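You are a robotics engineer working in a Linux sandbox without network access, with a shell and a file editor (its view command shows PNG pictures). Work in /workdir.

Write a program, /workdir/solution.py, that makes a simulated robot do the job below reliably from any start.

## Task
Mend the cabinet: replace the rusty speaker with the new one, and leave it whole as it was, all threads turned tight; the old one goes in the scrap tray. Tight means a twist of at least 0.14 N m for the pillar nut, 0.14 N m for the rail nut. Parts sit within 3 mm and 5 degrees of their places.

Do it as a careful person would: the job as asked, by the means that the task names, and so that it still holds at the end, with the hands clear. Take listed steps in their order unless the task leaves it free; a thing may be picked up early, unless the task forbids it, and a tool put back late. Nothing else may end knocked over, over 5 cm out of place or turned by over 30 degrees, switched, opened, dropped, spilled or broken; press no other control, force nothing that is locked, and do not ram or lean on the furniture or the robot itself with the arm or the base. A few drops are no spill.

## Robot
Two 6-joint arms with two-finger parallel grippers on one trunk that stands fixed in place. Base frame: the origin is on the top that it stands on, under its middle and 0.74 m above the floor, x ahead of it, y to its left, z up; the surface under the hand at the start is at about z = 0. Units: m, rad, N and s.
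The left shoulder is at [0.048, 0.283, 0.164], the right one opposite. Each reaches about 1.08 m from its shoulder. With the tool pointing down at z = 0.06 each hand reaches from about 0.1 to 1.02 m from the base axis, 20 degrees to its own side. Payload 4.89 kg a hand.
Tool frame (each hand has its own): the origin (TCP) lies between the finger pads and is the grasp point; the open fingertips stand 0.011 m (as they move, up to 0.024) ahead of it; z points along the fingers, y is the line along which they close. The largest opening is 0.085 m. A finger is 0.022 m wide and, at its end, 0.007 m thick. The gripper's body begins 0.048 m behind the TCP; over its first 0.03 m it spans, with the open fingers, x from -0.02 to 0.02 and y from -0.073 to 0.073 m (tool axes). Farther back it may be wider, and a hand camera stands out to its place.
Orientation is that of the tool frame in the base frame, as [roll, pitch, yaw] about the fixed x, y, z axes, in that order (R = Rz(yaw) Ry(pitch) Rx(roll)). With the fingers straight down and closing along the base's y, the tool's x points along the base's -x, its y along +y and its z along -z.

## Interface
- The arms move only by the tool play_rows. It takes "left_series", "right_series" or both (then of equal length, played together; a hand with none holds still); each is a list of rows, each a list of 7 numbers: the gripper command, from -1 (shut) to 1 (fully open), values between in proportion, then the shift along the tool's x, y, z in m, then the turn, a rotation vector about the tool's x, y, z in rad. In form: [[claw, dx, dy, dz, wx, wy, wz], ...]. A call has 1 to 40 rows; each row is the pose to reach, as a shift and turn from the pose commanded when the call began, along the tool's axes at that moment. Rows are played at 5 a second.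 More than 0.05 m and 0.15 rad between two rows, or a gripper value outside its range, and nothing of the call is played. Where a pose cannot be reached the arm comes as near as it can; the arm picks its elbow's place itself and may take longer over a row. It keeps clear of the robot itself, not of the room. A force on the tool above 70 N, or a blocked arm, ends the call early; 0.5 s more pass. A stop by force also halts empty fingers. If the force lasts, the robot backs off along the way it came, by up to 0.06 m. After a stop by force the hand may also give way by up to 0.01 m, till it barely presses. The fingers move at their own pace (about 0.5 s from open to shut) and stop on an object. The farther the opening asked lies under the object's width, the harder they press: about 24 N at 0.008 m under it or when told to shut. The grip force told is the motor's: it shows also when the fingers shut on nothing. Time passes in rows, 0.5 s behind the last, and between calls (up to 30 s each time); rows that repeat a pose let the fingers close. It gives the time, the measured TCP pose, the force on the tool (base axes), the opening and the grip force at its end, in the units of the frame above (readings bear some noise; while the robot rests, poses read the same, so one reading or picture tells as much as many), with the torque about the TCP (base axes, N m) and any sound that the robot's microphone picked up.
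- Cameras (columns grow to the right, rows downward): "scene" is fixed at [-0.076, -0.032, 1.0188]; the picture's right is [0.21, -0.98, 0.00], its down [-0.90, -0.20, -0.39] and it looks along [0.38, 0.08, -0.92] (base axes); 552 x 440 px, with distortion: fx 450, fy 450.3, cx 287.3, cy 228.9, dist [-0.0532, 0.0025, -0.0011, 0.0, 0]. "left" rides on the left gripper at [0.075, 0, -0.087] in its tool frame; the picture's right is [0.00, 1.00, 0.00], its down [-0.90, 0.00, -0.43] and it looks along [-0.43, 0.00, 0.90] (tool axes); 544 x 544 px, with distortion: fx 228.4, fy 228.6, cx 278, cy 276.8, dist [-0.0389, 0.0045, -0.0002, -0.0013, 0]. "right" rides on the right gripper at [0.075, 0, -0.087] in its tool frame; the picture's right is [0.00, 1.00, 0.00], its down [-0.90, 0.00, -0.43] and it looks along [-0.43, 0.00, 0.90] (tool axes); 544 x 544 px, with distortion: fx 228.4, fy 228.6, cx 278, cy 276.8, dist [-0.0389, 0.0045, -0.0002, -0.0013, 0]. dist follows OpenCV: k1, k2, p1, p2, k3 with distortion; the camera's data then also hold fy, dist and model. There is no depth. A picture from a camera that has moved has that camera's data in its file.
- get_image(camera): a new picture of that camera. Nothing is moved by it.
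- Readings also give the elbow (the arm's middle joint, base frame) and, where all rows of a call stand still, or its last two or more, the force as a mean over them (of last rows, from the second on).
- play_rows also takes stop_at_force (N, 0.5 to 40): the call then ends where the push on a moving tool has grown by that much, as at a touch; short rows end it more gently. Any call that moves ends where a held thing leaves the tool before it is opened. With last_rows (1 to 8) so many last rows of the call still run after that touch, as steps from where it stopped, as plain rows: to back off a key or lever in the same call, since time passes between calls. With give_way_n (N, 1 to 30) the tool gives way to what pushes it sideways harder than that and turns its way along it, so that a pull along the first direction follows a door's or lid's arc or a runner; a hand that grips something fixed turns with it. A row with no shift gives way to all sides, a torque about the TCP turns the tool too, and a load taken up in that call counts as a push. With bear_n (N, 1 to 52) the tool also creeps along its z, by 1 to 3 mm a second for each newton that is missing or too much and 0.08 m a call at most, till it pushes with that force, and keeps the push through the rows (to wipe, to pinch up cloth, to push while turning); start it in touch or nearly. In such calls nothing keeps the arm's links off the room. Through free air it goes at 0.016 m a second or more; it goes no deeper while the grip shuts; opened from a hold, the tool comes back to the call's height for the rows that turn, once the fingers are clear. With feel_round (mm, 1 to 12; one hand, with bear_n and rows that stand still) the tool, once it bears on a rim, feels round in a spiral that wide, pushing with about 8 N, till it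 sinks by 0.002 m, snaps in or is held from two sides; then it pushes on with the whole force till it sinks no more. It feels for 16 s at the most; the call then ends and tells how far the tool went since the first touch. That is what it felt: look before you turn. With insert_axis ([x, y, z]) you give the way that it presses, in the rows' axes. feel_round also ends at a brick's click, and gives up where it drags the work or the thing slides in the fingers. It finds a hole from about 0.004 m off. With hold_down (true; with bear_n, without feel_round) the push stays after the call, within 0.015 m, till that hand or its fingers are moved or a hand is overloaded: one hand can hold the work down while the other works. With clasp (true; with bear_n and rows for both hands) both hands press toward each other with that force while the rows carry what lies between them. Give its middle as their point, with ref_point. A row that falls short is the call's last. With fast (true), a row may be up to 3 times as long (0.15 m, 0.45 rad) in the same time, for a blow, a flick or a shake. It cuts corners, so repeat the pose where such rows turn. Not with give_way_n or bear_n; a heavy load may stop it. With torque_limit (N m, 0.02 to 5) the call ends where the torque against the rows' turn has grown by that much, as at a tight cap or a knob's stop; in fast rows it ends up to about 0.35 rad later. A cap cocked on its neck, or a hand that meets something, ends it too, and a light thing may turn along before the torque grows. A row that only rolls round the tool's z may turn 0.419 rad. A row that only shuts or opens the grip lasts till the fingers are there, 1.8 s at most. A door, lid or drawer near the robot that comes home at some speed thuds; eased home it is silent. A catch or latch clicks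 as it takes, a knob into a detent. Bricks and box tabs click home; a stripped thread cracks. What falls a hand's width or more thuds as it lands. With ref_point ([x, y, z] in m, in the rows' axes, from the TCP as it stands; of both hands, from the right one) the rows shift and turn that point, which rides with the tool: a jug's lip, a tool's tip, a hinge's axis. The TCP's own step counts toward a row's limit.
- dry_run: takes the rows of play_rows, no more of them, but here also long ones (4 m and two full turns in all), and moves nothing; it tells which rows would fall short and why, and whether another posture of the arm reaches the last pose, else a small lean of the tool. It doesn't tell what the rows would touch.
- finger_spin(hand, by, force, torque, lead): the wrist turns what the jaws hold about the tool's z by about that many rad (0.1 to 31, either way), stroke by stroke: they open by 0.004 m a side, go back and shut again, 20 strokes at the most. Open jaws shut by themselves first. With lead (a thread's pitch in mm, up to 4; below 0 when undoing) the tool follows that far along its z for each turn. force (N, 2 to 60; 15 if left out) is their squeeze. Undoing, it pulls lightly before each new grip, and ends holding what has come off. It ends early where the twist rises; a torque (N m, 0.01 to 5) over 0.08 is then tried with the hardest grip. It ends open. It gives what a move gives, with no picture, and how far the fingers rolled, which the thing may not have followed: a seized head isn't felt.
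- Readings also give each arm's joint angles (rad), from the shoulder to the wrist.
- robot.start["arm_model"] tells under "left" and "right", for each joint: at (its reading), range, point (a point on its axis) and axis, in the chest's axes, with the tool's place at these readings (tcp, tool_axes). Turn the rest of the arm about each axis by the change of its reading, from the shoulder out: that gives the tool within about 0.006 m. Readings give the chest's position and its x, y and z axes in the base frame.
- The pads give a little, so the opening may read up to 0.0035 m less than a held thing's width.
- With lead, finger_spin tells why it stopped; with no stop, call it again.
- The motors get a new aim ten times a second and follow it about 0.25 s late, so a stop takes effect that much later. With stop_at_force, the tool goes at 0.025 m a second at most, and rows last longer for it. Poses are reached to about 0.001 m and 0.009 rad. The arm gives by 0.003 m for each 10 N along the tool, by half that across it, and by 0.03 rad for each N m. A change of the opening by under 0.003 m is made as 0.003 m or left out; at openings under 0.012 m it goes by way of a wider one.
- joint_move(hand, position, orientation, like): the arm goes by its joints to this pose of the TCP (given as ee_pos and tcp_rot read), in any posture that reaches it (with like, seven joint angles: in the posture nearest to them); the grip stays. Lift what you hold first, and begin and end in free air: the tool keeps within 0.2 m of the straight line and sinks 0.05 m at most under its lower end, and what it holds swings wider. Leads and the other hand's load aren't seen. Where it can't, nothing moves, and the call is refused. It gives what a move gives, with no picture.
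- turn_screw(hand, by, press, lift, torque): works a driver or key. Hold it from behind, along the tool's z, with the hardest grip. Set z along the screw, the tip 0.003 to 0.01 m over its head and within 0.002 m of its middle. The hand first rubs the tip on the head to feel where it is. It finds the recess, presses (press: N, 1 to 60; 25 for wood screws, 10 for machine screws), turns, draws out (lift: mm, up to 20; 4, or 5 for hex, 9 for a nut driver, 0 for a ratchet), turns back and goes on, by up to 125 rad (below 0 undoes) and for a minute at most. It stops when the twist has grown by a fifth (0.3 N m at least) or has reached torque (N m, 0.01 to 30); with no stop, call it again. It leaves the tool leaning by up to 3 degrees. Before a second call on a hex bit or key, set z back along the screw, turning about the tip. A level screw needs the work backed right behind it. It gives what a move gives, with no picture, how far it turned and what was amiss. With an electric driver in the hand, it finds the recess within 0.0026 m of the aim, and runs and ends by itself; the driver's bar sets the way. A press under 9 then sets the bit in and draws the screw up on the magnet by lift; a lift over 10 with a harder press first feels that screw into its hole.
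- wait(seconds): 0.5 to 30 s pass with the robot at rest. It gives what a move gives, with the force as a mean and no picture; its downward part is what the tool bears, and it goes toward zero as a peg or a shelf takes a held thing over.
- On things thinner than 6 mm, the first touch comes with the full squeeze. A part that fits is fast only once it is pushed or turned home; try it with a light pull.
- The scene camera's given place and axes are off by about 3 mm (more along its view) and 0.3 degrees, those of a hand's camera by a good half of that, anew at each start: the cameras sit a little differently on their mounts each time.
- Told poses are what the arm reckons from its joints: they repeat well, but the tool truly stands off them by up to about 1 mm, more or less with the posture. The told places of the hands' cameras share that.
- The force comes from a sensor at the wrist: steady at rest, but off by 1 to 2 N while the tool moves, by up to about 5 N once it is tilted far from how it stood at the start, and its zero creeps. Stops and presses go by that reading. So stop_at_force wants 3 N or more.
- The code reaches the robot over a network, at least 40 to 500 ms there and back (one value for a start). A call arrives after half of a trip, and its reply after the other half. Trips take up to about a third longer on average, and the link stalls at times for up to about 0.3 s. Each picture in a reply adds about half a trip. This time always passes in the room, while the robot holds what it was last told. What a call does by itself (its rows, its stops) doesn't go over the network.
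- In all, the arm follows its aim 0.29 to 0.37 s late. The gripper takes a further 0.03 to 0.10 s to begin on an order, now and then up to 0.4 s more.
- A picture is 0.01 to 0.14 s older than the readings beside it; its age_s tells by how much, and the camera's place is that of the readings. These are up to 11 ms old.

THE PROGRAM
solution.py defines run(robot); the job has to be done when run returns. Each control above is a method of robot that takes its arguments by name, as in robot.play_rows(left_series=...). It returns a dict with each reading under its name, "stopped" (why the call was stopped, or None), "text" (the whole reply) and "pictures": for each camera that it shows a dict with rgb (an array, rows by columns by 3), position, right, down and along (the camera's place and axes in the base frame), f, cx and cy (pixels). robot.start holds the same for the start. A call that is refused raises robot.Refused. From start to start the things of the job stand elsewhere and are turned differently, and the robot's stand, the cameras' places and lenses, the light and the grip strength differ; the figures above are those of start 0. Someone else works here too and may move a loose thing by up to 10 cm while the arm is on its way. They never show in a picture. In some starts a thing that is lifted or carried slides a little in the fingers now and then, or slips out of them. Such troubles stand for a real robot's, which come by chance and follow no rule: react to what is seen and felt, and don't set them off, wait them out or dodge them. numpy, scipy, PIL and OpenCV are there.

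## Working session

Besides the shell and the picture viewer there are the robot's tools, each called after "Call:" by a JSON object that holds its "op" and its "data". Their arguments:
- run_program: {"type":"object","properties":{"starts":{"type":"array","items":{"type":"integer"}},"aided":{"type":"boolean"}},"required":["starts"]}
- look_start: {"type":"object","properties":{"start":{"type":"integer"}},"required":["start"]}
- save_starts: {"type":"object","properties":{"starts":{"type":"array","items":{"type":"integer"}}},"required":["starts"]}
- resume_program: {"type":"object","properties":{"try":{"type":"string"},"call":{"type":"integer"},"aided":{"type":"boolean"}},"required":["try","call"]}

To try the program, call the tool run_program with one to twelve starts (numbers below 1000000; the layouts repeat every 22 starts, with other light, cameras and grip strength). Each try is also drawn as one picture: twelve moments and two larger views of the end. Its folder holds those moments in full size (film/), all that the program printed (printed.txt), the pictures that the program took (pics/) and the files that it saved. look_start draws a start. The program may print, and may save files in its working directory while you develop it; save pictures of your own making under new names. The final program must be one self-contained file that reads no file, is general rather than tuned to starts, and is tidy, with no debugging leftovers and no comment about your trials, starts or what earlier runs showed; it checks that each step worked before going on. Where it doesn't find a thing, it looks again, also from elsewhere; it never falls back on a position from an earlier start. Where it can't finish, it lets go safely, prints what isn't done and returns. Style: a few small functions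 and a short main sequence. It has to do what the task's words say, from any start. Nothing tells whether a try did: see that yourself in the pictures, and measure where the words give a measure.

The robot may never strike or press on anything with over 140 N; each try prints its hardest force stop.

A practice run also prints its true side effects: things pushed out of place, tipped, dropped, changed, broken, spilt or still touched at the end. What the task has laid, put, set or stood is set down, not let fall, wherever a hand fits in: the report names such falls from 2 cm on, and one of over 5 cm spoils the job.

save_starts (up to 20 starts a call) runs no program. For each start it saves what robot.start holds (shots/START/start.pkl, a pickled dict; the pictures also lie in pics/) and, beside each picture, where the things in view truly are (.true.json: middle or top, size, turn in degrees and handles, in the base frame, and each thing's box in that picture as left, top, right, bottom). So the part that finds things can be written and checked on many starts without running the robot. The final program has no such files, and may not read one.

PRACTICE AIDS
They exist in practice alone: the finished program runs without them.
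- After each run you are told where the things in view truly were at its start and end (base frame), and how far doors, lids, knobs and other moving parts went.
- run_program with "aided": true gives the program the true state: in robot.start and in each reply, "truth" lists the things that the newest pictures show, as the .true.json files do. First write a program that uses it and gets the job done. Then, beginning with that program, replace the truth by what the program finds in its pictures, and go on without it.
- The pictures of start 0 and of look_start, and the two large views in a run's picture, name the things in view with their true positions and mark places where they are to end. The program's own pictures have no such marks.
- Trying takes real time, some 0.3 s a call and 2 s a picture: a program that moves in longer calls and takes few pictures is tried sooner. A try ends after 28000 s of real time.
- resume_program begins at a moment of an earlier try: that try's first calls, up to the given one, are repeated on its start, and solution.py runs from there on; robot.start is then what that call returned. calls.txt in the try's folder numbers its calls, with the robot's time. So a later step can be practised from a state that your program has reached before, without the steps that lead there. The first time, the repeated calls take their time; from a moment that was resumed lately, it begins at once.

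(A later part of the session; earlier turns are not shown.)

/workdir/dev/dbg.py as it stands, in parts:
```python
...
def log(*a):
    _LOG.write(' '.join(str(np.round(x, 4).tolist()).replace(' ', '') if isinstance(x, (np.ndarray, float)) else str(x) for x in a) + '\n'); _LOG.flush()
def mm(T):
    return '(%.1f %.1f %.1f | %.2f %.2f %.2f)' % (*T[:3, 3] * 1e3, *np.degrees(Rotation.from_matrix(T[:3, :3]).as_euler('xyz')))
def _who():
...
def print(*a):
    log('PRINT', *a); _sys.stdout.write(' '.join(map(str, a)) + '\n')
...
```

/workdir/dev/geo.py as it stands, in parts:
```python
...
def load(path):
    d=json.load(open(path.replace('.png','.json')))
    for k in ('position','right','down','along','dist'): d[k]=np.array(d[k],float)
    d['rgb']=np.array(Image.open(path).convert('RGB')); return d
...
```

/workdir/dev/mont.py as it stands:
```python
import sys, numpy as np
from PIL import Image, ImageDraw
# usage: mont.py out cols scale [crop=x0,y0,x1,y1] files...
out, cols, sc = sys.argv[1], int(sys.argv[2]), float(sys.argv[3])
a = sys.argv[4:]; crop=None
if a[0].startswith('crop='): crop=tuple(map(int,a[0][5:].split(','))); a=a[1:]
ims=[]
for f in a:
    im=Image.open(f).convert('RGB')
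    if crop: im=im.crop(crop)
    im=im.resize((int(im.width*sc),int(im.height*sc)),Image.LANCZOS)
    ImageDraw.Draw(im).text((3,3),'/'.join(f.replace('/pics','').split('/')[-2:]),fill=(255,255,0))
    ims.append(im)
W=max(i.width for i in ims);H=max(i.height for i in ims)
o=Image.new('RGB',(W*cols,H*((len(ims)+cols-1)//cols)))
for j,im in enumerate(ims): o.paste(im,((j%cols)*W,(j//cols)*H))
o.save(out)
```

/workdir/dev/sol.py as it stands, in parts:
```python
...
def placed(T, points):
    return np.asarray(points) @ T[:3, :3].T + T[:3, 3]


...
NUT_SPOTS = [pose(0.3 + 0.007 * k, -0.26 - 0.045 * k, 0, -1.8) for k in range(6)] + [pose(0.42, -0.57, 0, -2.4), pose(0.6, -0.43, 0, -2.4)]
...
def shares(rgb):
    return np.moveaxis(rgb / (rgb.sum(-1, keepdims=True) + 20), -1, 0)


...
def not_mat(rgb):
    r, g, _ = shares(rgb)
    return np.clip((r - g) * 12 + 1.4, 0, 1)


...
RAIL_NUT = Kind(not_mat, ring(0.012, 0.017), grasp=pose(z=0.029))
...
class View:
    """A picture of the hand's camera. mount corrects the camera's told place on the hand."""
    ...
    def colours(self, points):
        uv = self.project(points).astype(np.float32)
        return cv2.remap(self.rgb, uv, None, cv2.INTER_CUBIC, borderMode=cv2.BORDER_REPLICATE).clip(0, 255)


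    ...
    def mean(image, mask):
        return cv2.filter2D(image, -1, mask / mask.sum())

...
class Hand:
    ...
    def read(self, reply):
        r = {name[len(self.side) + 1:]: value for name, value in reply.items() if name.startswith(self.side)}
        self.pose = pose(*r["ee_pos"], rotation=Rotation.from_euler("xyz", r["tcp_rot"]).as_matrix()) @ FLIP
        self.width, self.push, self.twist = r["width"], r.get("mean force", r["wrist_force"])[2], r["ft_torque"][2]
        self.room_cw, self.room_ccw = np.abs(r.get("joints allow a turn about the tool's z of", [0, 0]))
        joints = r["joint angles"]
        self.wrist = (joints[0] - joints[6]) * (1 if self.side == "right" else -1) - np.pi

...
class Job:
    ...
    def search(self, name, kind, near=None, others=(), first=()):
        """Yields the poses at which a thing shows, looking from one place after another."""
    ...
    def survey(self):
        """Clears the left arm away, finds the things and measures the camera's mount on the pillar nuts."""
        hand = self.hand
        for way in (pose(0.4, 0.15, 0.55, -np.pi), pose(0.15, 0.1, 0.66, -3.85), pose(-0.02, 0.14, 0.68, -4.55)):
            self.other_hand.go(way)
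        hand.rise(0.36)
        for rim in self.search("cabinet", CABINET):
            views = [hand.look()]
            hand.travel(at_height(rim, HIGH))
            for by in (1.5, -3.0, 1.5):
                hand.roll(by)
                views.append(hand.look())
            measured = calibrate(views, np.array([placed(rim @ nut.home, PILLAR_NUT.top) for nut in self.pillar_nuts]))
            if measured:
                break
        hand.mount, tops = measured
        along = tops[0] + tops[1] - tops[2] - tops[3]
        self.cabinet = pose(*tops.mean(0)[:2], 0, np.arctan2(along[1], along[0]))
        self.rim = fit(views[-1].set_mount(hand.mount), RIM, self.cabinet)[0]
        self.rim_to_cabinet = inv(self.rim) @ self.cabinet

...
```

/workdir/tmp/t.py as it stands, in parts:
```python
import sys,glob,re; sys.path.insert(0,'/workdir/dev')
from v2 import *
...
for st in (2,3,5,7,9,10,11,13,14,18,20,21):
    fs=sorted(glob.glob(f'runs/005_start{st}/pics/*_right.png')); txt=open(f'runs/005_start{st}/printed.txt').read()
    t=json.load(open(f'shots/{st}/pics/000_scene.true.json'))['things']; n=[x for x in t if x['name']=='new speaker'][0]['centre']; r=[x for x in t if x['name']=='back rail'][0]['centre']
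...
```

```bash
cd /workdir; echo 49; tail -n 22 runs/011_start49/log.txt | cut -c1-230; echo; echo 50;  grep -n -B12 -A14 "PRINT the pillar" runs/011_start50/log.txt | cut -c1-230; echo; echo 48; grep -n -B18 -A50 "PRINT the rail" runs/011_start48/log.txt | cut -c1-200; grep "= bare" runs/011_start48/log.txt | awk '{printf "%s ", $3}'
```

```text
49
41 rise.go.play t107 [300.1,-259.5,199.4] q-1.80 F [0.1,0.3,-0.8] T [-0.03,0.01,-0.02] w31.6 g0   
42 travel.go.play t108 [338.9,-331.0,319.5] q-1.80 F [-0.2,0.6,-0.9] T [-0.08,-0.02,-0.02] w31.6 g0   
43 free_spot.look.picture LOOK 
    = bare False
    = bare True
44 travel.go.play t111 [197.0,-33.0,199.5] q-1.62 F [0.1,-0.1,-0.3] T [0.03,-0.01,0.0] w31.6 g0   
45 find_cabinet.look.picture LOOK 
    = fit (196.3 -33.5 -0.0 | 0.00 0.00 -92.90) 0.82
46 travel.go.play t112 [202.2,94.7,200.0] q-1.62 F [0.1,-0.4,-0.5] T [0.09,0.01,-0.01] w31.6 g0   
47 travel.go.play t113 [202.7,95.1,161.0] q-1.62 F [-0.2,0.4,-0.2] T [-0.04,-0.05,0.0] w31.6 g0   
48 take_out.look.picture LOOK 
    = bore [203.26, 94.95, 113.0]
    = refine (203.3 95.0 96.0 | 0.00 0.00 -92.79)
49 take_out.go.play t116 [202.9,94.0,124.7] q-1.61 F [-0.3,0.6,0.3] T [-0.08,-0.03,0.0] w31.6 g0 {'stop_at_force': 8}  
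50 take_out.unscrew.play t117 [202.9,93.9,124.7] q-1.61 F [-0.1,0.6,0.2] T [-0.11,-0.04,0.0] w31.6 g0   
51 take_out.unscrew.play t124 [202.7,94.2,125.8] q0.78 F [-2.8,0.5,-1.4] T [-0.19,-0.06,-0.02] w23.7 g38   
52 hold.grip.play t126 [202.7,94.2,125.8] q0.78 F [-2.9,0.8,-1.6] T [-0.21,-0.02,0.0] w23.7 g38   
53 lift.go.play t128 [202.9,94.5,138.5] q0.78 F [-1.8,5.3,-8.1] T [0.0,-0.02,0.02] w24.1 g38 {'stop_at_force': 15} STOP5: the force on the tool changed by as much  
PRINT Stopped: the rail nut doesn't come free. Not done: remove rail nut, remove rail, remove pillar nut, remove pillar nut, remove pillar nut, remove pillar nut, discard rusty speaker, install new speaker, install pillar nut, ins
54 rise.go.play t129 [202.0,93.0,200.7] q0.78 F [-0.8,-3.7,-15.1] T [0.08,0.15,0.03] w23.1 g36   
55 travel.go.play t132 [264.0,-146.6,204.0] q-0.78 F [0.1,0.3,-0.1] T [-0.06,0.02,-0.01] w12.7 g0  STOP12: the held thing left the tool; the comman ['heard: thud']
PRINT The hand could not be cleared: the rail nut slipped out of the fingers.

50
236-155 take_out.unscrew.play t398 [170.7,39.5,93.8] q0.86 F [-0.4,2.3,-5.3] T [-0.1,-0.07,0.02] w24.0 g37   
237-156 take_out.unscrew.play t407 [170.1,39.0,95.0] q0.81 F [0.6,1.8,-5.3] T [-0.09,-0.03,0.01] w21.9 g34   
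238-157 take_out.unscrew.play t415 [170.4,39.3,95.3] q0.76 F [0.2,2.0,-5.7] T [-0.12,-0.02,0.01] w24.0 g37   
239-158 take_out.unscrew.play t423 [170.3,39.1,96.7] q0.88 F [-0.2,1.2,-5.4] T [-0.02,-0.07,-0.03] w23.1 g37   
240-159 take_out.unscrew.play t432 [169.8,38.8,97.1] q0.84 F [-3.4,0.6,-4.4] T [-0.06,-0.08,-0.04] w21.9 g33   
241-160 take_out.unscrew.play t440 [170.6,39.3,98.1] q0.79 F [0.4,1.3,-5.7] T [-0.01,0.05,-0.01] w24.0 g37   
242-161 take_out.unscrew.play t449 [170.8,39.4,100.6] q0.91 F [0.5,1.6,-0.5] T [0.07,-0.05,0.01] w21.9 g34   
243-162 hold.grip.play t450 [170.8,39.4,100.7] q0.91 F [0.5,1.5,-0.4] T [0.05,-0.03,0.01] w21.9 g34   
244-163 lift.go.play t452 [170.6,39.2,125.9] q0.91 F [0.0,0.5,-0.3] T [-0.07,0.0,-0.01] w21.9 g35 {'stop_at_force': 15}  
245-164 take_out.roll.play t454 [170.7,39.1,125.5] q-1.53 F [0.0,0.2,-0.4] T [-0.04,-0.01,0.0] w21.9 g34   
246-165 rise.go.play t455 [170.4,38.9,200.6] q-1.53 F [0.2,0.6,-0.3] T [-0.09,0.02,-0.01] w21.9 g34   
247-166 travel.go.play t458 [327.8,-439.8,199.7] q-1.80 F [-0.5,0.6,0.4] T [-0.12,-0.07,0.0] w12.9 g0  STOP11: the held thing left the tool; the comman ['heard: thud']
248:PRINT the pillar nut slipped out of the fingers
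249-167 let_go.grip.play t459 [327.8,-439.9,199.5] q-1.80 F [-0.3,0.8,0.2] T [-0.15,-0.03,-0.01] w31.5 g0   
250-168 travel.go.play t460 [327.9,-440.0,239.8] q-1.80 F [0.0,0.2,-0.2] T [-0.03,0.01,-0.01] w32.1 g0   
251-169 search.look.picture LOOK pillar n [377,-464,9] y51 t84
252-    = bore None
253-    = refine None
254-    = bore None
255-    = refine None
256-    = bore None
257-    = refine None
258-    = bore None
259-    = refine None
260-    = bore None
261-    = refine None
262-    = bore None

48
120-    = agree [0.85, 0.84, 0.83, 0.82, 0.8]
121-77 take_out.go.play t195 [213.6,-46.1,107.3] q-1.59 F [-0.1,0.1,0.6] T [-0.02,-0.02,0.0] w70.7 g0 {'stop_at_force': 8}  
122-78 hold.grip.play t197 [213.5,-46.1,107.6] q-1.59 F [-0.2,-0.1,1.0] T [-0.03,0.02,0.0] w51.8 g40   
123-79 lift.go.play t199 [213.6,-46.1,132.4] q-1.59 F [-0.1,-0.3,-1.4] T [0.03,0.0,-0.01] w51.8 g41 {'stop_at_force': 15}  
124-80 rise.go.play t200 [213.5,-46.0,200.6] q-1.59 F [-0.3,0.0,-1.6] T [-0.03,-0.03,-0.02] w51.8 g40   
125-81 travel.go.play t203 [493.1,-490.0,201.6] q-0.80 F [-0.5,0.2,-1.0] T [-0.04,-0.07,0.01] w51.8 g41   
126-82 set_down.look.picture LOOK back rai [479,-476,184] y-46 t0
127-    = settle (482.6 -479.1 177.4 | 0.09 0.19 -45.73)
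128-    = agree [1.0, 0.99, 0.97, 0.96, 0.89]
129-    = in_hand (-14.9 -0.2 -24.4 | 0.00 0.38 0.07)
130-83 set_down.go.play t205 [489.4,-486.0,36.5] q-0.80 F [0.2,-0.2,-1.1] T [0.01,0.02,0.02] w51.8 g41   
131-84 touch.go.play t207 [490.1,-485.7,23.8] q-0.80 F [0.0,0.2,0.7] T [-0.19,-0.17,-0.04] w51.8 g41 {'stop_at_force': 4} STOP7: the force on the tool changed by as much  
132-85 let_go.grip.play t208 [490.1,-485.6,23.7] q-0.80 F [0.2,0.1,0.1] T [-0.02,0.03,0.0] w70.1 g0   
133-86 rise.go.play t209 [489.7,-484.9,119.9] q-0.80 F [0.3,-0.2,0.1] T [0.03,0.04,-0.01] w70.1 g0   
134-87 set_down.look.picture LOOK back rai [476,-471,6] y-46 t0
135-    = settle (476.8 -471.2 -1.5 | 0.11 0.44 -45.81)
136-    = agree [0.99, 0.93, 0.92, 0.34, 0.26]
137-    = stands_at False
138:PRINT the rail doesn't stand where it was put
139-88 let_go.grip.play t211 [489.8,-484.9,119.7] q-0.80 F [0.1,-0.3,0.1] T [0.05,0.0,-0.01] w70.1 g0   
140-89 rise.go.play t212 [489.7,-484.7,199.7] q-0.80 F [-0.1,0.1,-0.9] T [-0.01,-0.01,0.0] w70.1 g0   
141-90 travel.go.play t212 [489.3,-485.2,240.5] q-0.80 F [-0.1,-0.1,-0.1] T [0.01,-0.02,-0.01] w70.1 g0   
142-91 search.look.picture LOOK 
143-    = fit (476.5 -470.6 -0.0 | -0.00 -0.00 -45.80) 1.0
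144-    = refine (476.5 -470.6 -0.0 | -0.00 -0.00 -45.80)
145-    = find (476.5 -470.6 -0.0 | -0.00 -0.00 -45.80)
146-92 travel.go.play t215 [490.4,-485.3,198.8] q-0.80 F [0.0,0.3,0.6] T [-0.04,0.01,0.01] w70.1 g0   
147-93 travel.go.play t216 [490.1,-485.1,109.1] q-0.80 F [0.8,-0.1,-0.1] T [0.02,0.1,0.02] w70.1 g0   
148-94 pick_up.look.picture LOOK 
149-    = fit (476.5 -471.1 -0.0 | 0.00 -0.00 -45.81) 0.95
150-    = refine (476.5 -471.1 -0.0 | 0.00 -0.00 -45.81)
151-    = find (476.5 -471.1 -0.0 | 0.00 -0.00 -45.81)
152-95 pick_up.go.play t218 [490.0,-486.7,43.1] q-0.80 F [-0.2,0.2,0.2] T [-0.02,-0.02,0.02] w70.1 g0   
153-96 pick_up.go.play t220 [490.0,-486.0,23.2] q-0.80 F [-0.1,0.0,0.2] T [0.0,0.0,0.01] w70.1 g0 {'stop_at_force': 8}  
154-97 hold.grip.play t221 [489.9,-486.1,23.4] q-0.80 F [-0.3,-0.0,0.8] T [-0.1,-0.13,0.0] w51.8 g40   
155-98 lift.go.play t223 [490.2,-486.4,48.1] q-0.80 F [0.1,0.0,-1.2] T [-0.02,0.0,-0.02] w51.8 g41 {'stop_at_force': 15}  
156-99 rise.go.play t224 [490.1,-486.3,200.3] q-0.80 F [-0.4,0.4,-1.1] T [-0.07,-0.07,-0.02] w51.8 g41   
157-100 travel.go.play t225 [493.7,-489.5,200.1] q-0.80 F [-0.2,-0.1,-1.1] T [-0.01,-0.03,0.0] w51.8 g40   
158-101 set_down.look.picture LOOK back rai [480,-475,182] y-46 t0
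159-    = settle (480.0 -474.8 175.4 | -0.03 0.26 -45.86)
160-    = agree [0.99, 0.97, 0.88, 0.86, 0.85]
161-    = in_hand (-19.9 -0.2 -24.4 | -0.06 0.19 0.00)
162-102 set_down.go.play t227 [494.2,-490.6,37.0] q-0.80 F [-0.3,0.3,-1.5] T [-0.05,-0.05,0.02] w51.8 g41   
163-103 touch.go.play t230 [494.2,-490.8,23.3] q-0.80 F [-0.1,0.3,1.5] T [0.09,0.2,0.06] w51.8 g41 {'stop_at_force': 4} STOP7: the force on the tool changed by as much  
164-104 let_go.grip.play t231 [494.2,-490.8,23.2] q-0.80 F [-0.2,0.4,0.2] T [-0.06,0.0,0.01] w70.1 g0   
165-105 rise.go.play t232 [493.6,-490.5,120.1] q-0.80 F [0.2,0.2,-0.3] T [-0.03,0.04,-0.02] w70.1 g0   
166-106 set_down.look.picture LOOK back rai [480,-476,6] y-46 t0
167-    = settle (480.5 -476.4 -1.5 | -0.84 0.47 -45.92)
168-    = agree [1.0, 0.89, 0.7, 0.34]
169-    = stands_at True
170-107 rise.go.play t233 [494.4,-490.1,199.9] q-0.80 F [-0.4,0.1,-0.2] T [0.0,-0.06,-0.01] w70.1 g0   
171-108 travel.go.play t236 [339.9,-329.8,319.8] q-1.80 F [-0.4,0.6,0.0] T [-0.06,-0.04,-0.01] w70.1 g0   
172-109 free_spot.look.picture LOOK 
173-    = bare False
174-    = bare False
175-    = bare True
176-110 travel.go.play t238 [213.0,-25.7,199.5] q-1.59 F [-0.2,-0.2,-0.5] T [0.03,-0.03,0.01] w70.1 g0   
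177-111 find_cabinet.look.picture LOOK 
178-    = fit (213.8 -25.7 -0.0 | -0.00 0.00 -91.07) 0.78
179-112 travel.go.play t239 [255.3,-69.7,200.3] q-1.59 F [-0.4,0.5,0.3] T [-0.08,-0.04,-0.01] w32.0 g0   
180-113 travel.go.play t240 [255.5,-69.2,127.6] q-1.59 F [-0.4,0.1,0.7] T [-0.02,-0.04,0.01] w32.0 g0   
181-114 take_out.look.picture LOOK 
182-    = bore [255.08, -69.33, 81.0]
183-    = refine (255.1 -69.3 19.0 | 0.00 0.00 -90.99)
184-115 take_out.go.play t242 [255.2,-69.2,93.3] q-1.58 F [-0.3,0.5,0.6] T [-0.07,-0.03,0.02] w32.0 g0 {'stop_at_force': 8}  
185-116 take_out.unscrew.play t244 [255.1,-69.2,93.3] q-1.58 F [-0.2,0.5,0.3] T [-0.08,0.0,0.02] w32.0 g0   
186-117 take_out.unscrew.play t251 [255.0,-69.6,93.8] q0.46 F [0.8,1.0,-6.0] T [-0.03,0.01,0.02] w22.4 g33   
187-118 take_out.unscrew.play t260 [254.9,-69.7,94.2] q0.58 F [0.4,0.7,-5.6] T [-0.04,-0.09,0.01] w24.0 g39   
188-119 take_out.unscrew.play t268 [255.0,-69.5,95.4] q0.53 F [0.3,0.6,-5.5] T [-0.01,-0.11,0.02] w22.4 g35   
True False True True False False True False False False False False False True False False False False False False True True False False False False False False True True False False False False False False True True 
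```

```bash
cd /workdir && cat dev/geo.py | head -30; cat > dev/t3.py <<'E'
import sys,json,re,glob
sys.path.insert(0,'/workdir/dev')
import numpy as np, cv2
from PIL import Image
from sol import *
def mount_of(run):
    for l in open(run+'/log.txt'):
        if '= calibrate' in l: return np.array(json.loads(re.search(r'\[[^\]]*\]',l).group(0)))/1e3
    return np.zeros(6)
def V(f,opening=0.032,mount=None):
    c=json.load(open(f.replace('.png','.json')))
    c['rgb']=np.array(Image.open(f).convert('RGB'))
    return View(c, mount_of(f.split('/pics')[0]) if mount is None else mount, opening)
def looks(run):
    "pairs (picture file, log line, following lines, last width)"
    L=open(run+'/log.txt').read().split('\n'); out=[]; w=0.085
    files=[f for f in sorted(glob.glob(run+'/pics/*_right.png')) if '/000_' not in f]
    for i,l in enumerate(L):
        m=re.search(r' w(\d+\.\d) g',l)
        if m: w=float(m.group(1))/1e3
        if ' LOOK' in l:
            j=i+1
            while j<len(L) and L[j].startswith('    ='): j+=1
            out.append((l,L[i+1:j],w))
    assert len(files)==len(out),(len(files),len(out))
    return [(f,)+o for f,o in zip(files,out)]
def mm(T):
    return 'None' if T is None else '(%.1f %.1f %.1f | %.2f %.2f %.2f)' % (*T[:3, 3] * 1e3, *np.degrees(Rotation.from_matrix(T[:3, :3]).as_euler('xyz')))
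E
cat > /tmp/a.py <<'E'
import sys; sys.path.insert(0,'/workdir/dev')
from t3 import *
for run in sorted(glob.glob('runs/01[01]_start*')):
    for f,l,fl,w in looks(run):
        if 'free_spot' in l or 'choose_spots' in l:
            v=V(f,w)
            out=[]
            for spot in NUT_SPOTS:
                p=placed(spot, RAIL_NUT.outline[:, :3] * [1, 1, 0] * np.array([0.3, 0.7, 1.2])[:, None, None])
                r,g,b=shares(v.colours(p)); out.append('%.3f/%.2f'%((r-g).mean(), not_mat(v.colours(p)).mean()))
            print(f[5:], *out)
E
python3 /tmp/a.py
```

```text
import numpy as np, cv2, json, pickle
from PIL import Image
def load(path):
    d=json.load(open(path.replace('.png','.json')))
    for k in ('position','right','down','along','dist'): d[k]=np.array(d[k],float)
    d['rgb']=np.array(Image.open(path).convert('RGB')); return d
def KK(c): return np.array([[c['f'],0,c['cx']],[0,c['fy'],c['cy']],[0,0,1.]])
def ray(c,uv):
    x=cv2.undistortPoints(np.array(uv,float).reshape(-1,1,2),KK(c),c['dist']).reshape(-1,2)
    return x[:,:1]*c['right']+x[:,1:]*c['down']+c['along']
def onz(c,uv,z):
    r=ray(c,uv); return c['position']+r*((z-c['position'][2])/r[:,2:3])
def proj(c,P):
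    Q=(np.asarray(P,float)-c['position'])@np.array([c['right'],c['down'],c['along']]).T
    x,y=Q[...,0]/Q[...,2],Q[...,1]/Q[...,2]; k1,k2,p1,p2,k3=c['dist']; r=x*x+y*y; g=1+k1*r+k2*r*r
    return np.stack([c['f']*(x*g+2*p1*x*y+p2*(r+2*x*x))+c['cx'],c['fy']*(y*g+p1*(r+2*y*y)+2*p2*x*y)+c['cy']],-1)
def bird(c,ctr,half,z,res,yaw=0):
    a=np.arange(-half[0],half[0],res); b=np.arange(half[1],-half[1],-res)
    A,B=np.meshgrid(a,b); cs,sn=np.cos(yaw),np.sin(yaw)
    P=np.stack([ctr[0]+A*cs-B*sn,ctr[1]+A*sn+B*cs,A*0+z],-1)
    uv=proj(c,P).astype(np.float32)
    return cv2.remap(c['rgb'],uv[...,0],uv[...,1],cv2.INTER_CUBIC)
010_start30/pics/018_right.png -0.109/0.10 -0.109/0.10 -0.106/0.12 -0.102/0.18 -0.105/0.14 -0.103/0.16 -0.112/0.06 -0.120/0.01
010_start40/pics/020_right.png -0.103/0.17 -0.104/0.15 -0.102/0.18 -0.096/0.24 -0.101/0.19 -0.097/0.23 -0.107/0.12 -0.115/0.04
010_start41/pics/020_right.png -0.114/0.04 -0.116/0.03 -0.115/0.03 -0.110/0.09 -0.111/0.07 -0.110/0.08 -0.118/0.01 -0.127/0.00
010_start42/pics/019_right.png -0.109/0.10 -0.110/0.08 -0.110/0.08 -0.105/0.14 -0.108/0.11 -0.105/0.14 -0.115/0.04 -0.124/0.00
010_start43/pics/020_right.png -0.108/0.10 -0.110/0.08 -0.108/0.11 -0.103/0.17 -0.105/0.14 -0.104/0.15 -0.112/0.06 -0.120/0.01
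010_start44/pics/020_right.png -0.110/0.08 -0.111/0.07 -0.109/0.09 -0.105/0.14 -0.105/0.14 -0.104/0.15 -0.113/0.05 -0.124/0.00
010_start45/pics/019_right.png -0.108/0.10 -0.108/0.10 -0.106/0.13 -0.099/0.21 -0.101/0.19 -0.099/0.21 -0.110/0.08 -0.123/0.00
010_start46/pics/019_right.png -0.124/0.00 -0.125/0.00 -0.123/0.00 -0.117/0.01 -0.118/0.01 -0.117/0.01 -0.127/0.00 -0.136/0.00
011_start47/pics/020_right.png -0.100/0.20 -0.102/0.18 -0.100/0.20 -0.094/0.27 -0.096/0.25 -0.094/0.28 -0.104/0.15 -0.114/0.04
011_start47/pics/058_right.png -0.013/0.85 -0.101/0.19 -0.099/0.22 -0.093/0.29 -0.095/0.26 -0.093/0.29 -0.104/0.16 -0.113/0.05
011_start47/pics/096_right.png -0.013/0.85 -0.009/0.87 -0.099/0.21 -0.093/0.28 -0.095/0.26 -0.093/0.28 -0.104/0.15 -0.114/0.04
011_start47/pics/117_right.png -0.014/0.84 -0.010/0.87 -0.100/0.20 -0.094/0.28 -0.095/0.25 -0.094/0.27 -0.104/0.15 -0.114/0.04
011_start47/pics/150_right.png -0.013/0.85 -0.007/0.88 -0.015/0.83 -0.094/0.27 -0.095/0.26 -0.093/0.28 -0.104/0.16 -0.115/0.03
011_start47/pics/182_right.png -0.014/0.84 -0.007/0.87 -0.014/0.84 0.003/0.97 -0.095/0.26 -0.093/0.28 -0.104/0.15 -0.114/0.04
011_start47/pics/213_right.png -0.014/0.84 -0.008/0.88 -0.015/0.83 0.003/0.97 -0.008/0.88 -0.094/0.27 -0.104/0.15 -0.114/0.04
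011_start48/pics/019_right.png -0.095/0.26 -0.094/0.27 -0.094/0.27 -0.089/0.33 -0.092/0.30 -0.090/0.32 -0.098/0.22 -0.107/0.12
011_start48/pics/057_right.png -0.008/0.86 -0.095/0.26 -0.094/0.28 -0.089/0.33 -0.090/0.32 -0.089/0.33 -0.099/0.21 -0.106/0.13
011_start48/pics/095_right.png -0.008/0.86 -0.001/0.89 -0.093/0.28 -0.089/0.34 -0.091/0.31 -0.091/0.31 -0.099/0.22 -0.108/0.10
011_start48/pics/137_right.png -0.008/0.86 -0.003/0.89 -0.095/0.26 -0.089/0.33 -0.091/0.31 -0.090/0.32 -0.097/0.23 -0.108/0.10
011_start48/pics/170_right.png -0.008/0.85 -0.003/0.88 -0.010/0.84 -0.089/0.34 -0.091/0.31 -0.091/0.31 -0.098/0.23 -0.109/0.09
011_start48/pics/202_right.png -0.008/0.86 -0.000/0.90 -0.010/0.85 -0.089/0.33 -0.091/0.31 -0.089/0.33 -0.105/0.17 -0.108/0.10
011_start48/pics/233_right.png -0.008/0.87 -0.001/0.89 -0.010/0.85 -0.088/0.34 -0.091/0.31 -0.090/0.32 -0.104/0.17 -0.100/0.20
011_start48/pics/235_right.png -0.001/0.88 0.000/0.90 -0.037/0.73 -0.085/0.38 -0.086/0.37 -0.084/0.39 -0.095/0.26 -0.103/0.17
011_start49/pics/019_right.png -0.106/0.13 -0.107/0.12 -0.105/0.14 -0.098/0.22 -0.100/0.20 -0.098/0.22 -0.110/0.08 -0.120/0.01
011_start49/pics/058_right.png -0.024/0.76 -0.106/0.13 -0.105/0.14 -0.099/0.21 -0.100/0.20 -0.098/0.22 -0.109/0.09 -0.120/0.01
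011_start50/pics/020_right.png -0.125/0.00 -0.126/0.00 -0.124/0.00 -0.117/0.01 -0.119/0.00 -0.117/0.01 -0.127/0.00 -0.141/0.00
011_start50/pics/058_right.png -0.046/0.72 -0.125/0.00 -0.123/0.00 -0.117/0.01 -0.119/0.01 -0.117/0.01 -0.126/0.00 -0.141/0.00
011_start50/pics/096_right.png -0.043/0.73 -0.044/0.75 -0.123/0.00 -0.117/0.01 -0.119/0.00 -0.117/0.01 -0.127/0.00 -0.141/0.00
011_start50/pics/117_right.png -0.045/0.72 -0.045/0.74 -0.124/0.00 -0.118/0.01 -0.119/0.01 -0.118/0.01 -0.127/0.00 -0.141/0.00
011_start50/pics/151_right.png -0.047/0.72 -0.044/0.75 -0.050/0.70 -0.117/0.01 -0.118/0.01 -0.117/0.01 -0.126/0.00 -0.140/0.00
011_start50/pics/183_right.png -0.048/0.71 -0.044/0.75 -0.051/0.71 -0.038/0.84 -0.118/0.01 -0.117/0.01 -0.128/0.00 -0.141/0.00
```

```bash
cd /workdir && cat > /tmp/a.py <<'E'
import sys; sys.path.insert(0,'/workdir/dev')
from t3 import *
for run in sorted(glob.glob('runs/00[89]_start*'))[:4]+sorted(glob.glob('runs/01[01]_start*')):
    lk=looks(run); out=[]
    for f,l,fl,w in [lk[0],lk[1],lk[4],lk[5]]:
        rgb=V(f,w).rgb[:280].reshape(-1,3); rgb=rgb[rgb.sum(1)>150]
        r,g,b=shares(rgb); m=np.median(rgb[(r-g)<np.percentile(r-g,20)],0)
        out.append('%.3f %.3f (%3.0f)'%(m[0]/m[1],m[2]/m[1],m[1]))
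    fing=V(lk[0][0]).rgb[440:520,200:350].reshape(-1,3).mean(0)
    print(run[5:],*out,np.round(fing/fing[1],2),sep=' | ')
E
python3 /tmp/a.py; P=runs/011_start50/pics; ls $P | grep png | tail -7 | tr '\n' ' '; python3 dev/mont.py /tmp/m.png 3 0.9 $(ls $P/*.png | tail -6)
```

```text
008_start26 | 0.604 0.956 ( 91) | 0.619 0.959 ( 97) | 0.645 0.945 (110) | 0.619 0.941 (118) | [0.99 1.   0.86]
008_start28 | 0.667 0.935 (108) | 0.669 0.932 (118) | 0.700 0.929 (140) | 0.676 0.912 (148) | [1.08 1.   0.84]
008_start30 | 0.670 0.896 (106) | 0.667 0.895 (114) | 0.712 0.892 (139) | 0.678 0.886 (149) | [1.08 1.   0.79]
008_start34 | 0.660 0.904 ( 94) | 0.660 0.903 (103) | 0.657 0.892 (102) | 0.653 0.895 (124) | [1.06 1.   0.8 ]
010_start30 | 0.670 0.896 (106) | 0.667 0.895 (114) | 0.712 0.892 (139) | 0.678 0.886 (149) | [1.08 1.   0.79]
010_start40 | 0.686 0.860 ( 86) | 0.694 0.870 (108) | 0.681 0.858 (113) | 0.687 0.863 (131) | [1.14 1.   0.72]
010_start41 | 0.640 0.888 ( 89) | 0.651 0.896 (106) | 0.661 0.884 (112) | 0.648 0.875 (128) | [1.06 1.   0.77]
010_start42 | 0.649 0.892 ( 74) | 0.667 0.897 ( 87) | 0.667 0.885 ( 87) | 0.657 0.886 (105) | [1.1  1.   0.77]
010_start43 | 0.667 0.933 ( 90) | 0.670 0.932 (103) | 0.670 0.922 (115) | 0.669 0.921 (127) | [1.09 1.   0.82]
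010_start44 | 0.661 0.913 (115) | 0.655 0.908 (119) | 0.667 0.897 (156) | 0.667 0.895 (162) | [1.07 1.   0.81]
010_start45 | 0.676 0.819 (105) | 0.681 0.815 (119) | 0.680 0.808 (125) | 0.675 0.805 (123) | [1.11 1.   0.68]
010_start46 | 0.624 0.989 ( 93) | 0.626 0.981 (107) | 0.624 0.968 (125) | 0.627 0.963 (134) | [1.01 1.   0.88]
011_start47 | 0.691 0.883 ( 94) | 0.698 0.887 (106) | 0.732 0.875 (112) | 0.688 0.875 (128) | [1.13 1.   0.76]
011_start48 | 0.705 0.853 ( 95) | 0.697 0.838 ( 99) | 0.739 0.829 (111) | 0.701 0.829 (117) | [1.17 1.   0.7 ]
011_start49 | 0.658 0.908 ( 76) | 0.655 0.905 ( 84) | 0.691 0.904 ( 94) | 0.673 0.901 (101) | [1.13 1.   0.77]
011_start50 | 0.616 0.973 (112) | 0.626 0.962 (131) | 0.646 0.958 (144) | 0.627 0.953 (150) | [0.98 1.   0.87]
188_right.png 208_right.png 210_right.png 212_right.png 214_right.png 217_right.png 219_right.png 
```

View /tmp/m.png

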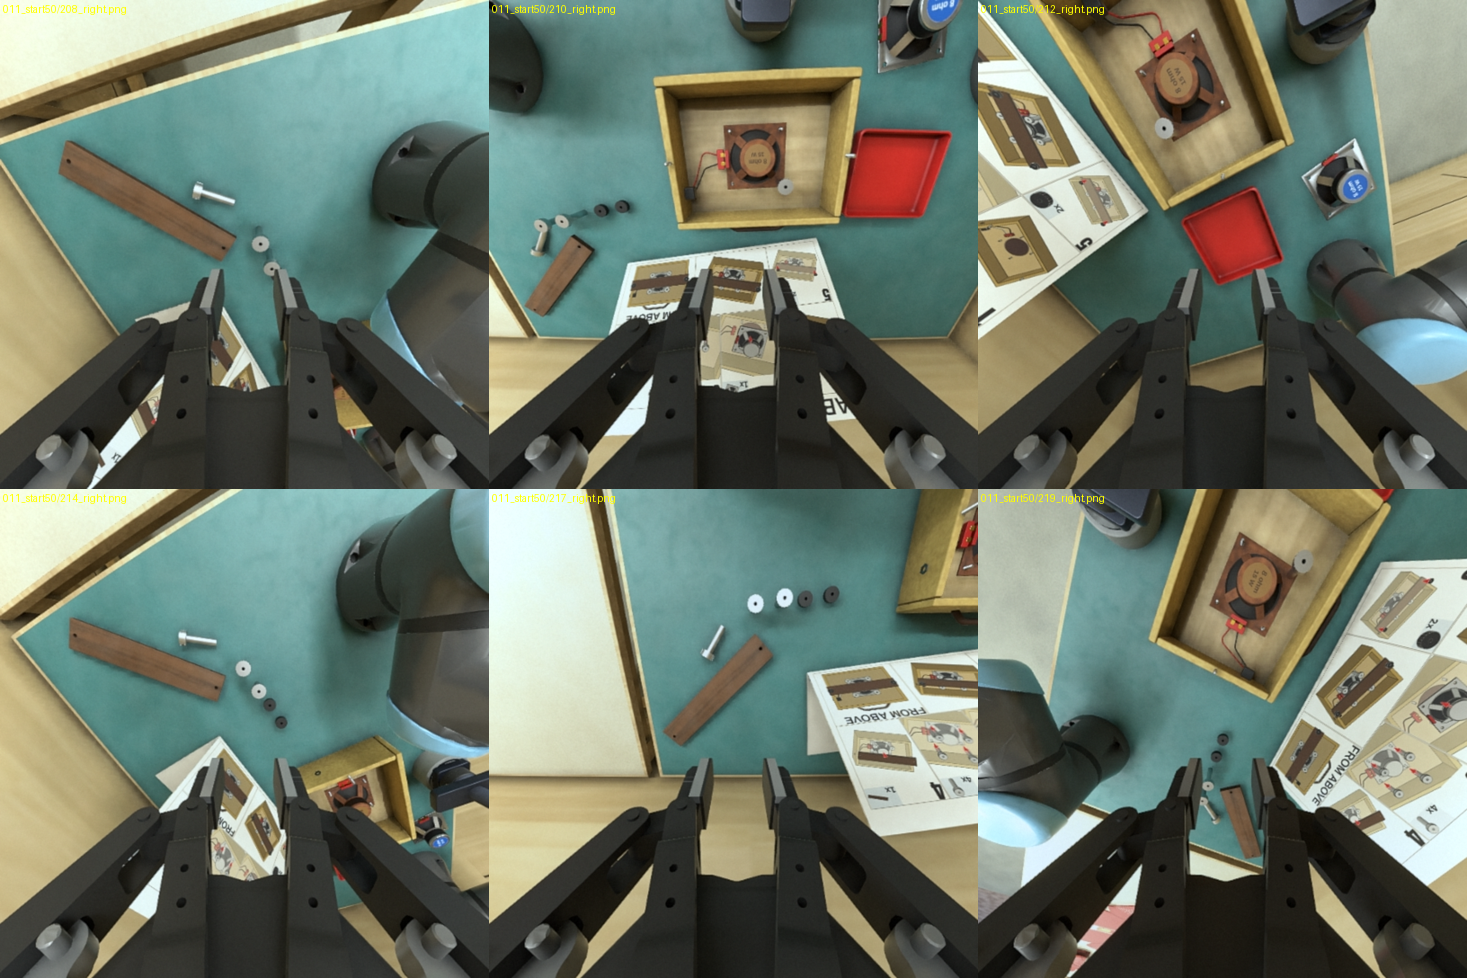

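```bash
cd /workdir && cat > /tmp/a.py <<'E'
import sys; sys.path.insert(0,'/workdir/dev')
from t3 import *
for run in sorted(glob.glob('runs/01[01]_start*')):
    out=[]
    for f in [run+'/pics/000_right.png', looks(run)[0][0]]:
        rgb=V(f).rgb; r,g,b=shares(rgb); m=np.median(rgb[(r-g)<np.percentile(r-g,8)],0)
        out.append('%.3f %.3f (%3.0f)'%(m[0]/m[1],m[2]/m[1],m[1]))
    print(run[5:],*out,sep=' | ')
import pickle
v=[]
for f in sorted(glob.glob('shots/*/start.pkl')):
    rgb=pickle.load(open(f,'rb'))['pictures']['right']['rgb'].astype(float); r,g,b=shares(rgb); m=np.median(rgb[(r-g)<np.percentile(r-g,8)],0); v.append([m[0]/m[1],m[2]/m[1],np.mean(r-g<-0.06)])
print(len(v),np.min(v,0),np.mean(v,0),np.max(v,0))
E
python3 /tmp/a.py; python3 dev/mont.py /tmp/m.png 2 2.2 crop=130,120,370,330 runs/011_start50/pics/208_right.png runs/011_start50/pics/214_right.png; ls runs/011_start50/film | head -20
```

```text
010_start30 | 0.686 0.895 (105) | 0.660 0.906 (106)
010_start40 | 0.695 0.863 ( 95) | 0.671 0.871 ( 85)
010_start41 | 0.673 0.885 (104) | 0.640 0.888 ( 89)
010_start42 | 0.667 0.889 ( 72) | 0.644 0.877 ( 73)
010_start43 | 0.663 0.931 (101) | 0.652 0.921 ( 89)
010_start44 | 0.653 0.903 (124) | 0.650 0.915 (117)
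010_start45 | 0.688 0.802 ( 96) | 0.667 0.819 (105)
010_start46 | 0.627 0.971 (102) | 0.611 0.989 ( 95)
011_start47 | 0.689 0.877 (106) | 0.684 0.884 ( 95)
011_start48 | 0.728 0.835 (103) | 0.701 0.856 ( 97)
011_start49 | 0.685 0.904 ( 73) | 0.658 0.908 ( 76)
011_start50 | 0.639 0.958 (119) | 0.605 0.974 (114)
22 [0.62222222 0.84761905 0.21656372] [0.67868249 0.91377166 0.28996226] [0.75257732 1.         0.39528817]
00_0s.png
01_24s.png
02_50s.png
03_83s.png
04_110s.png
05_140s.png
06_166s.png
07_206s.png
08_267s.png
09_332s.png
10_398s.png
11_476s.png
```

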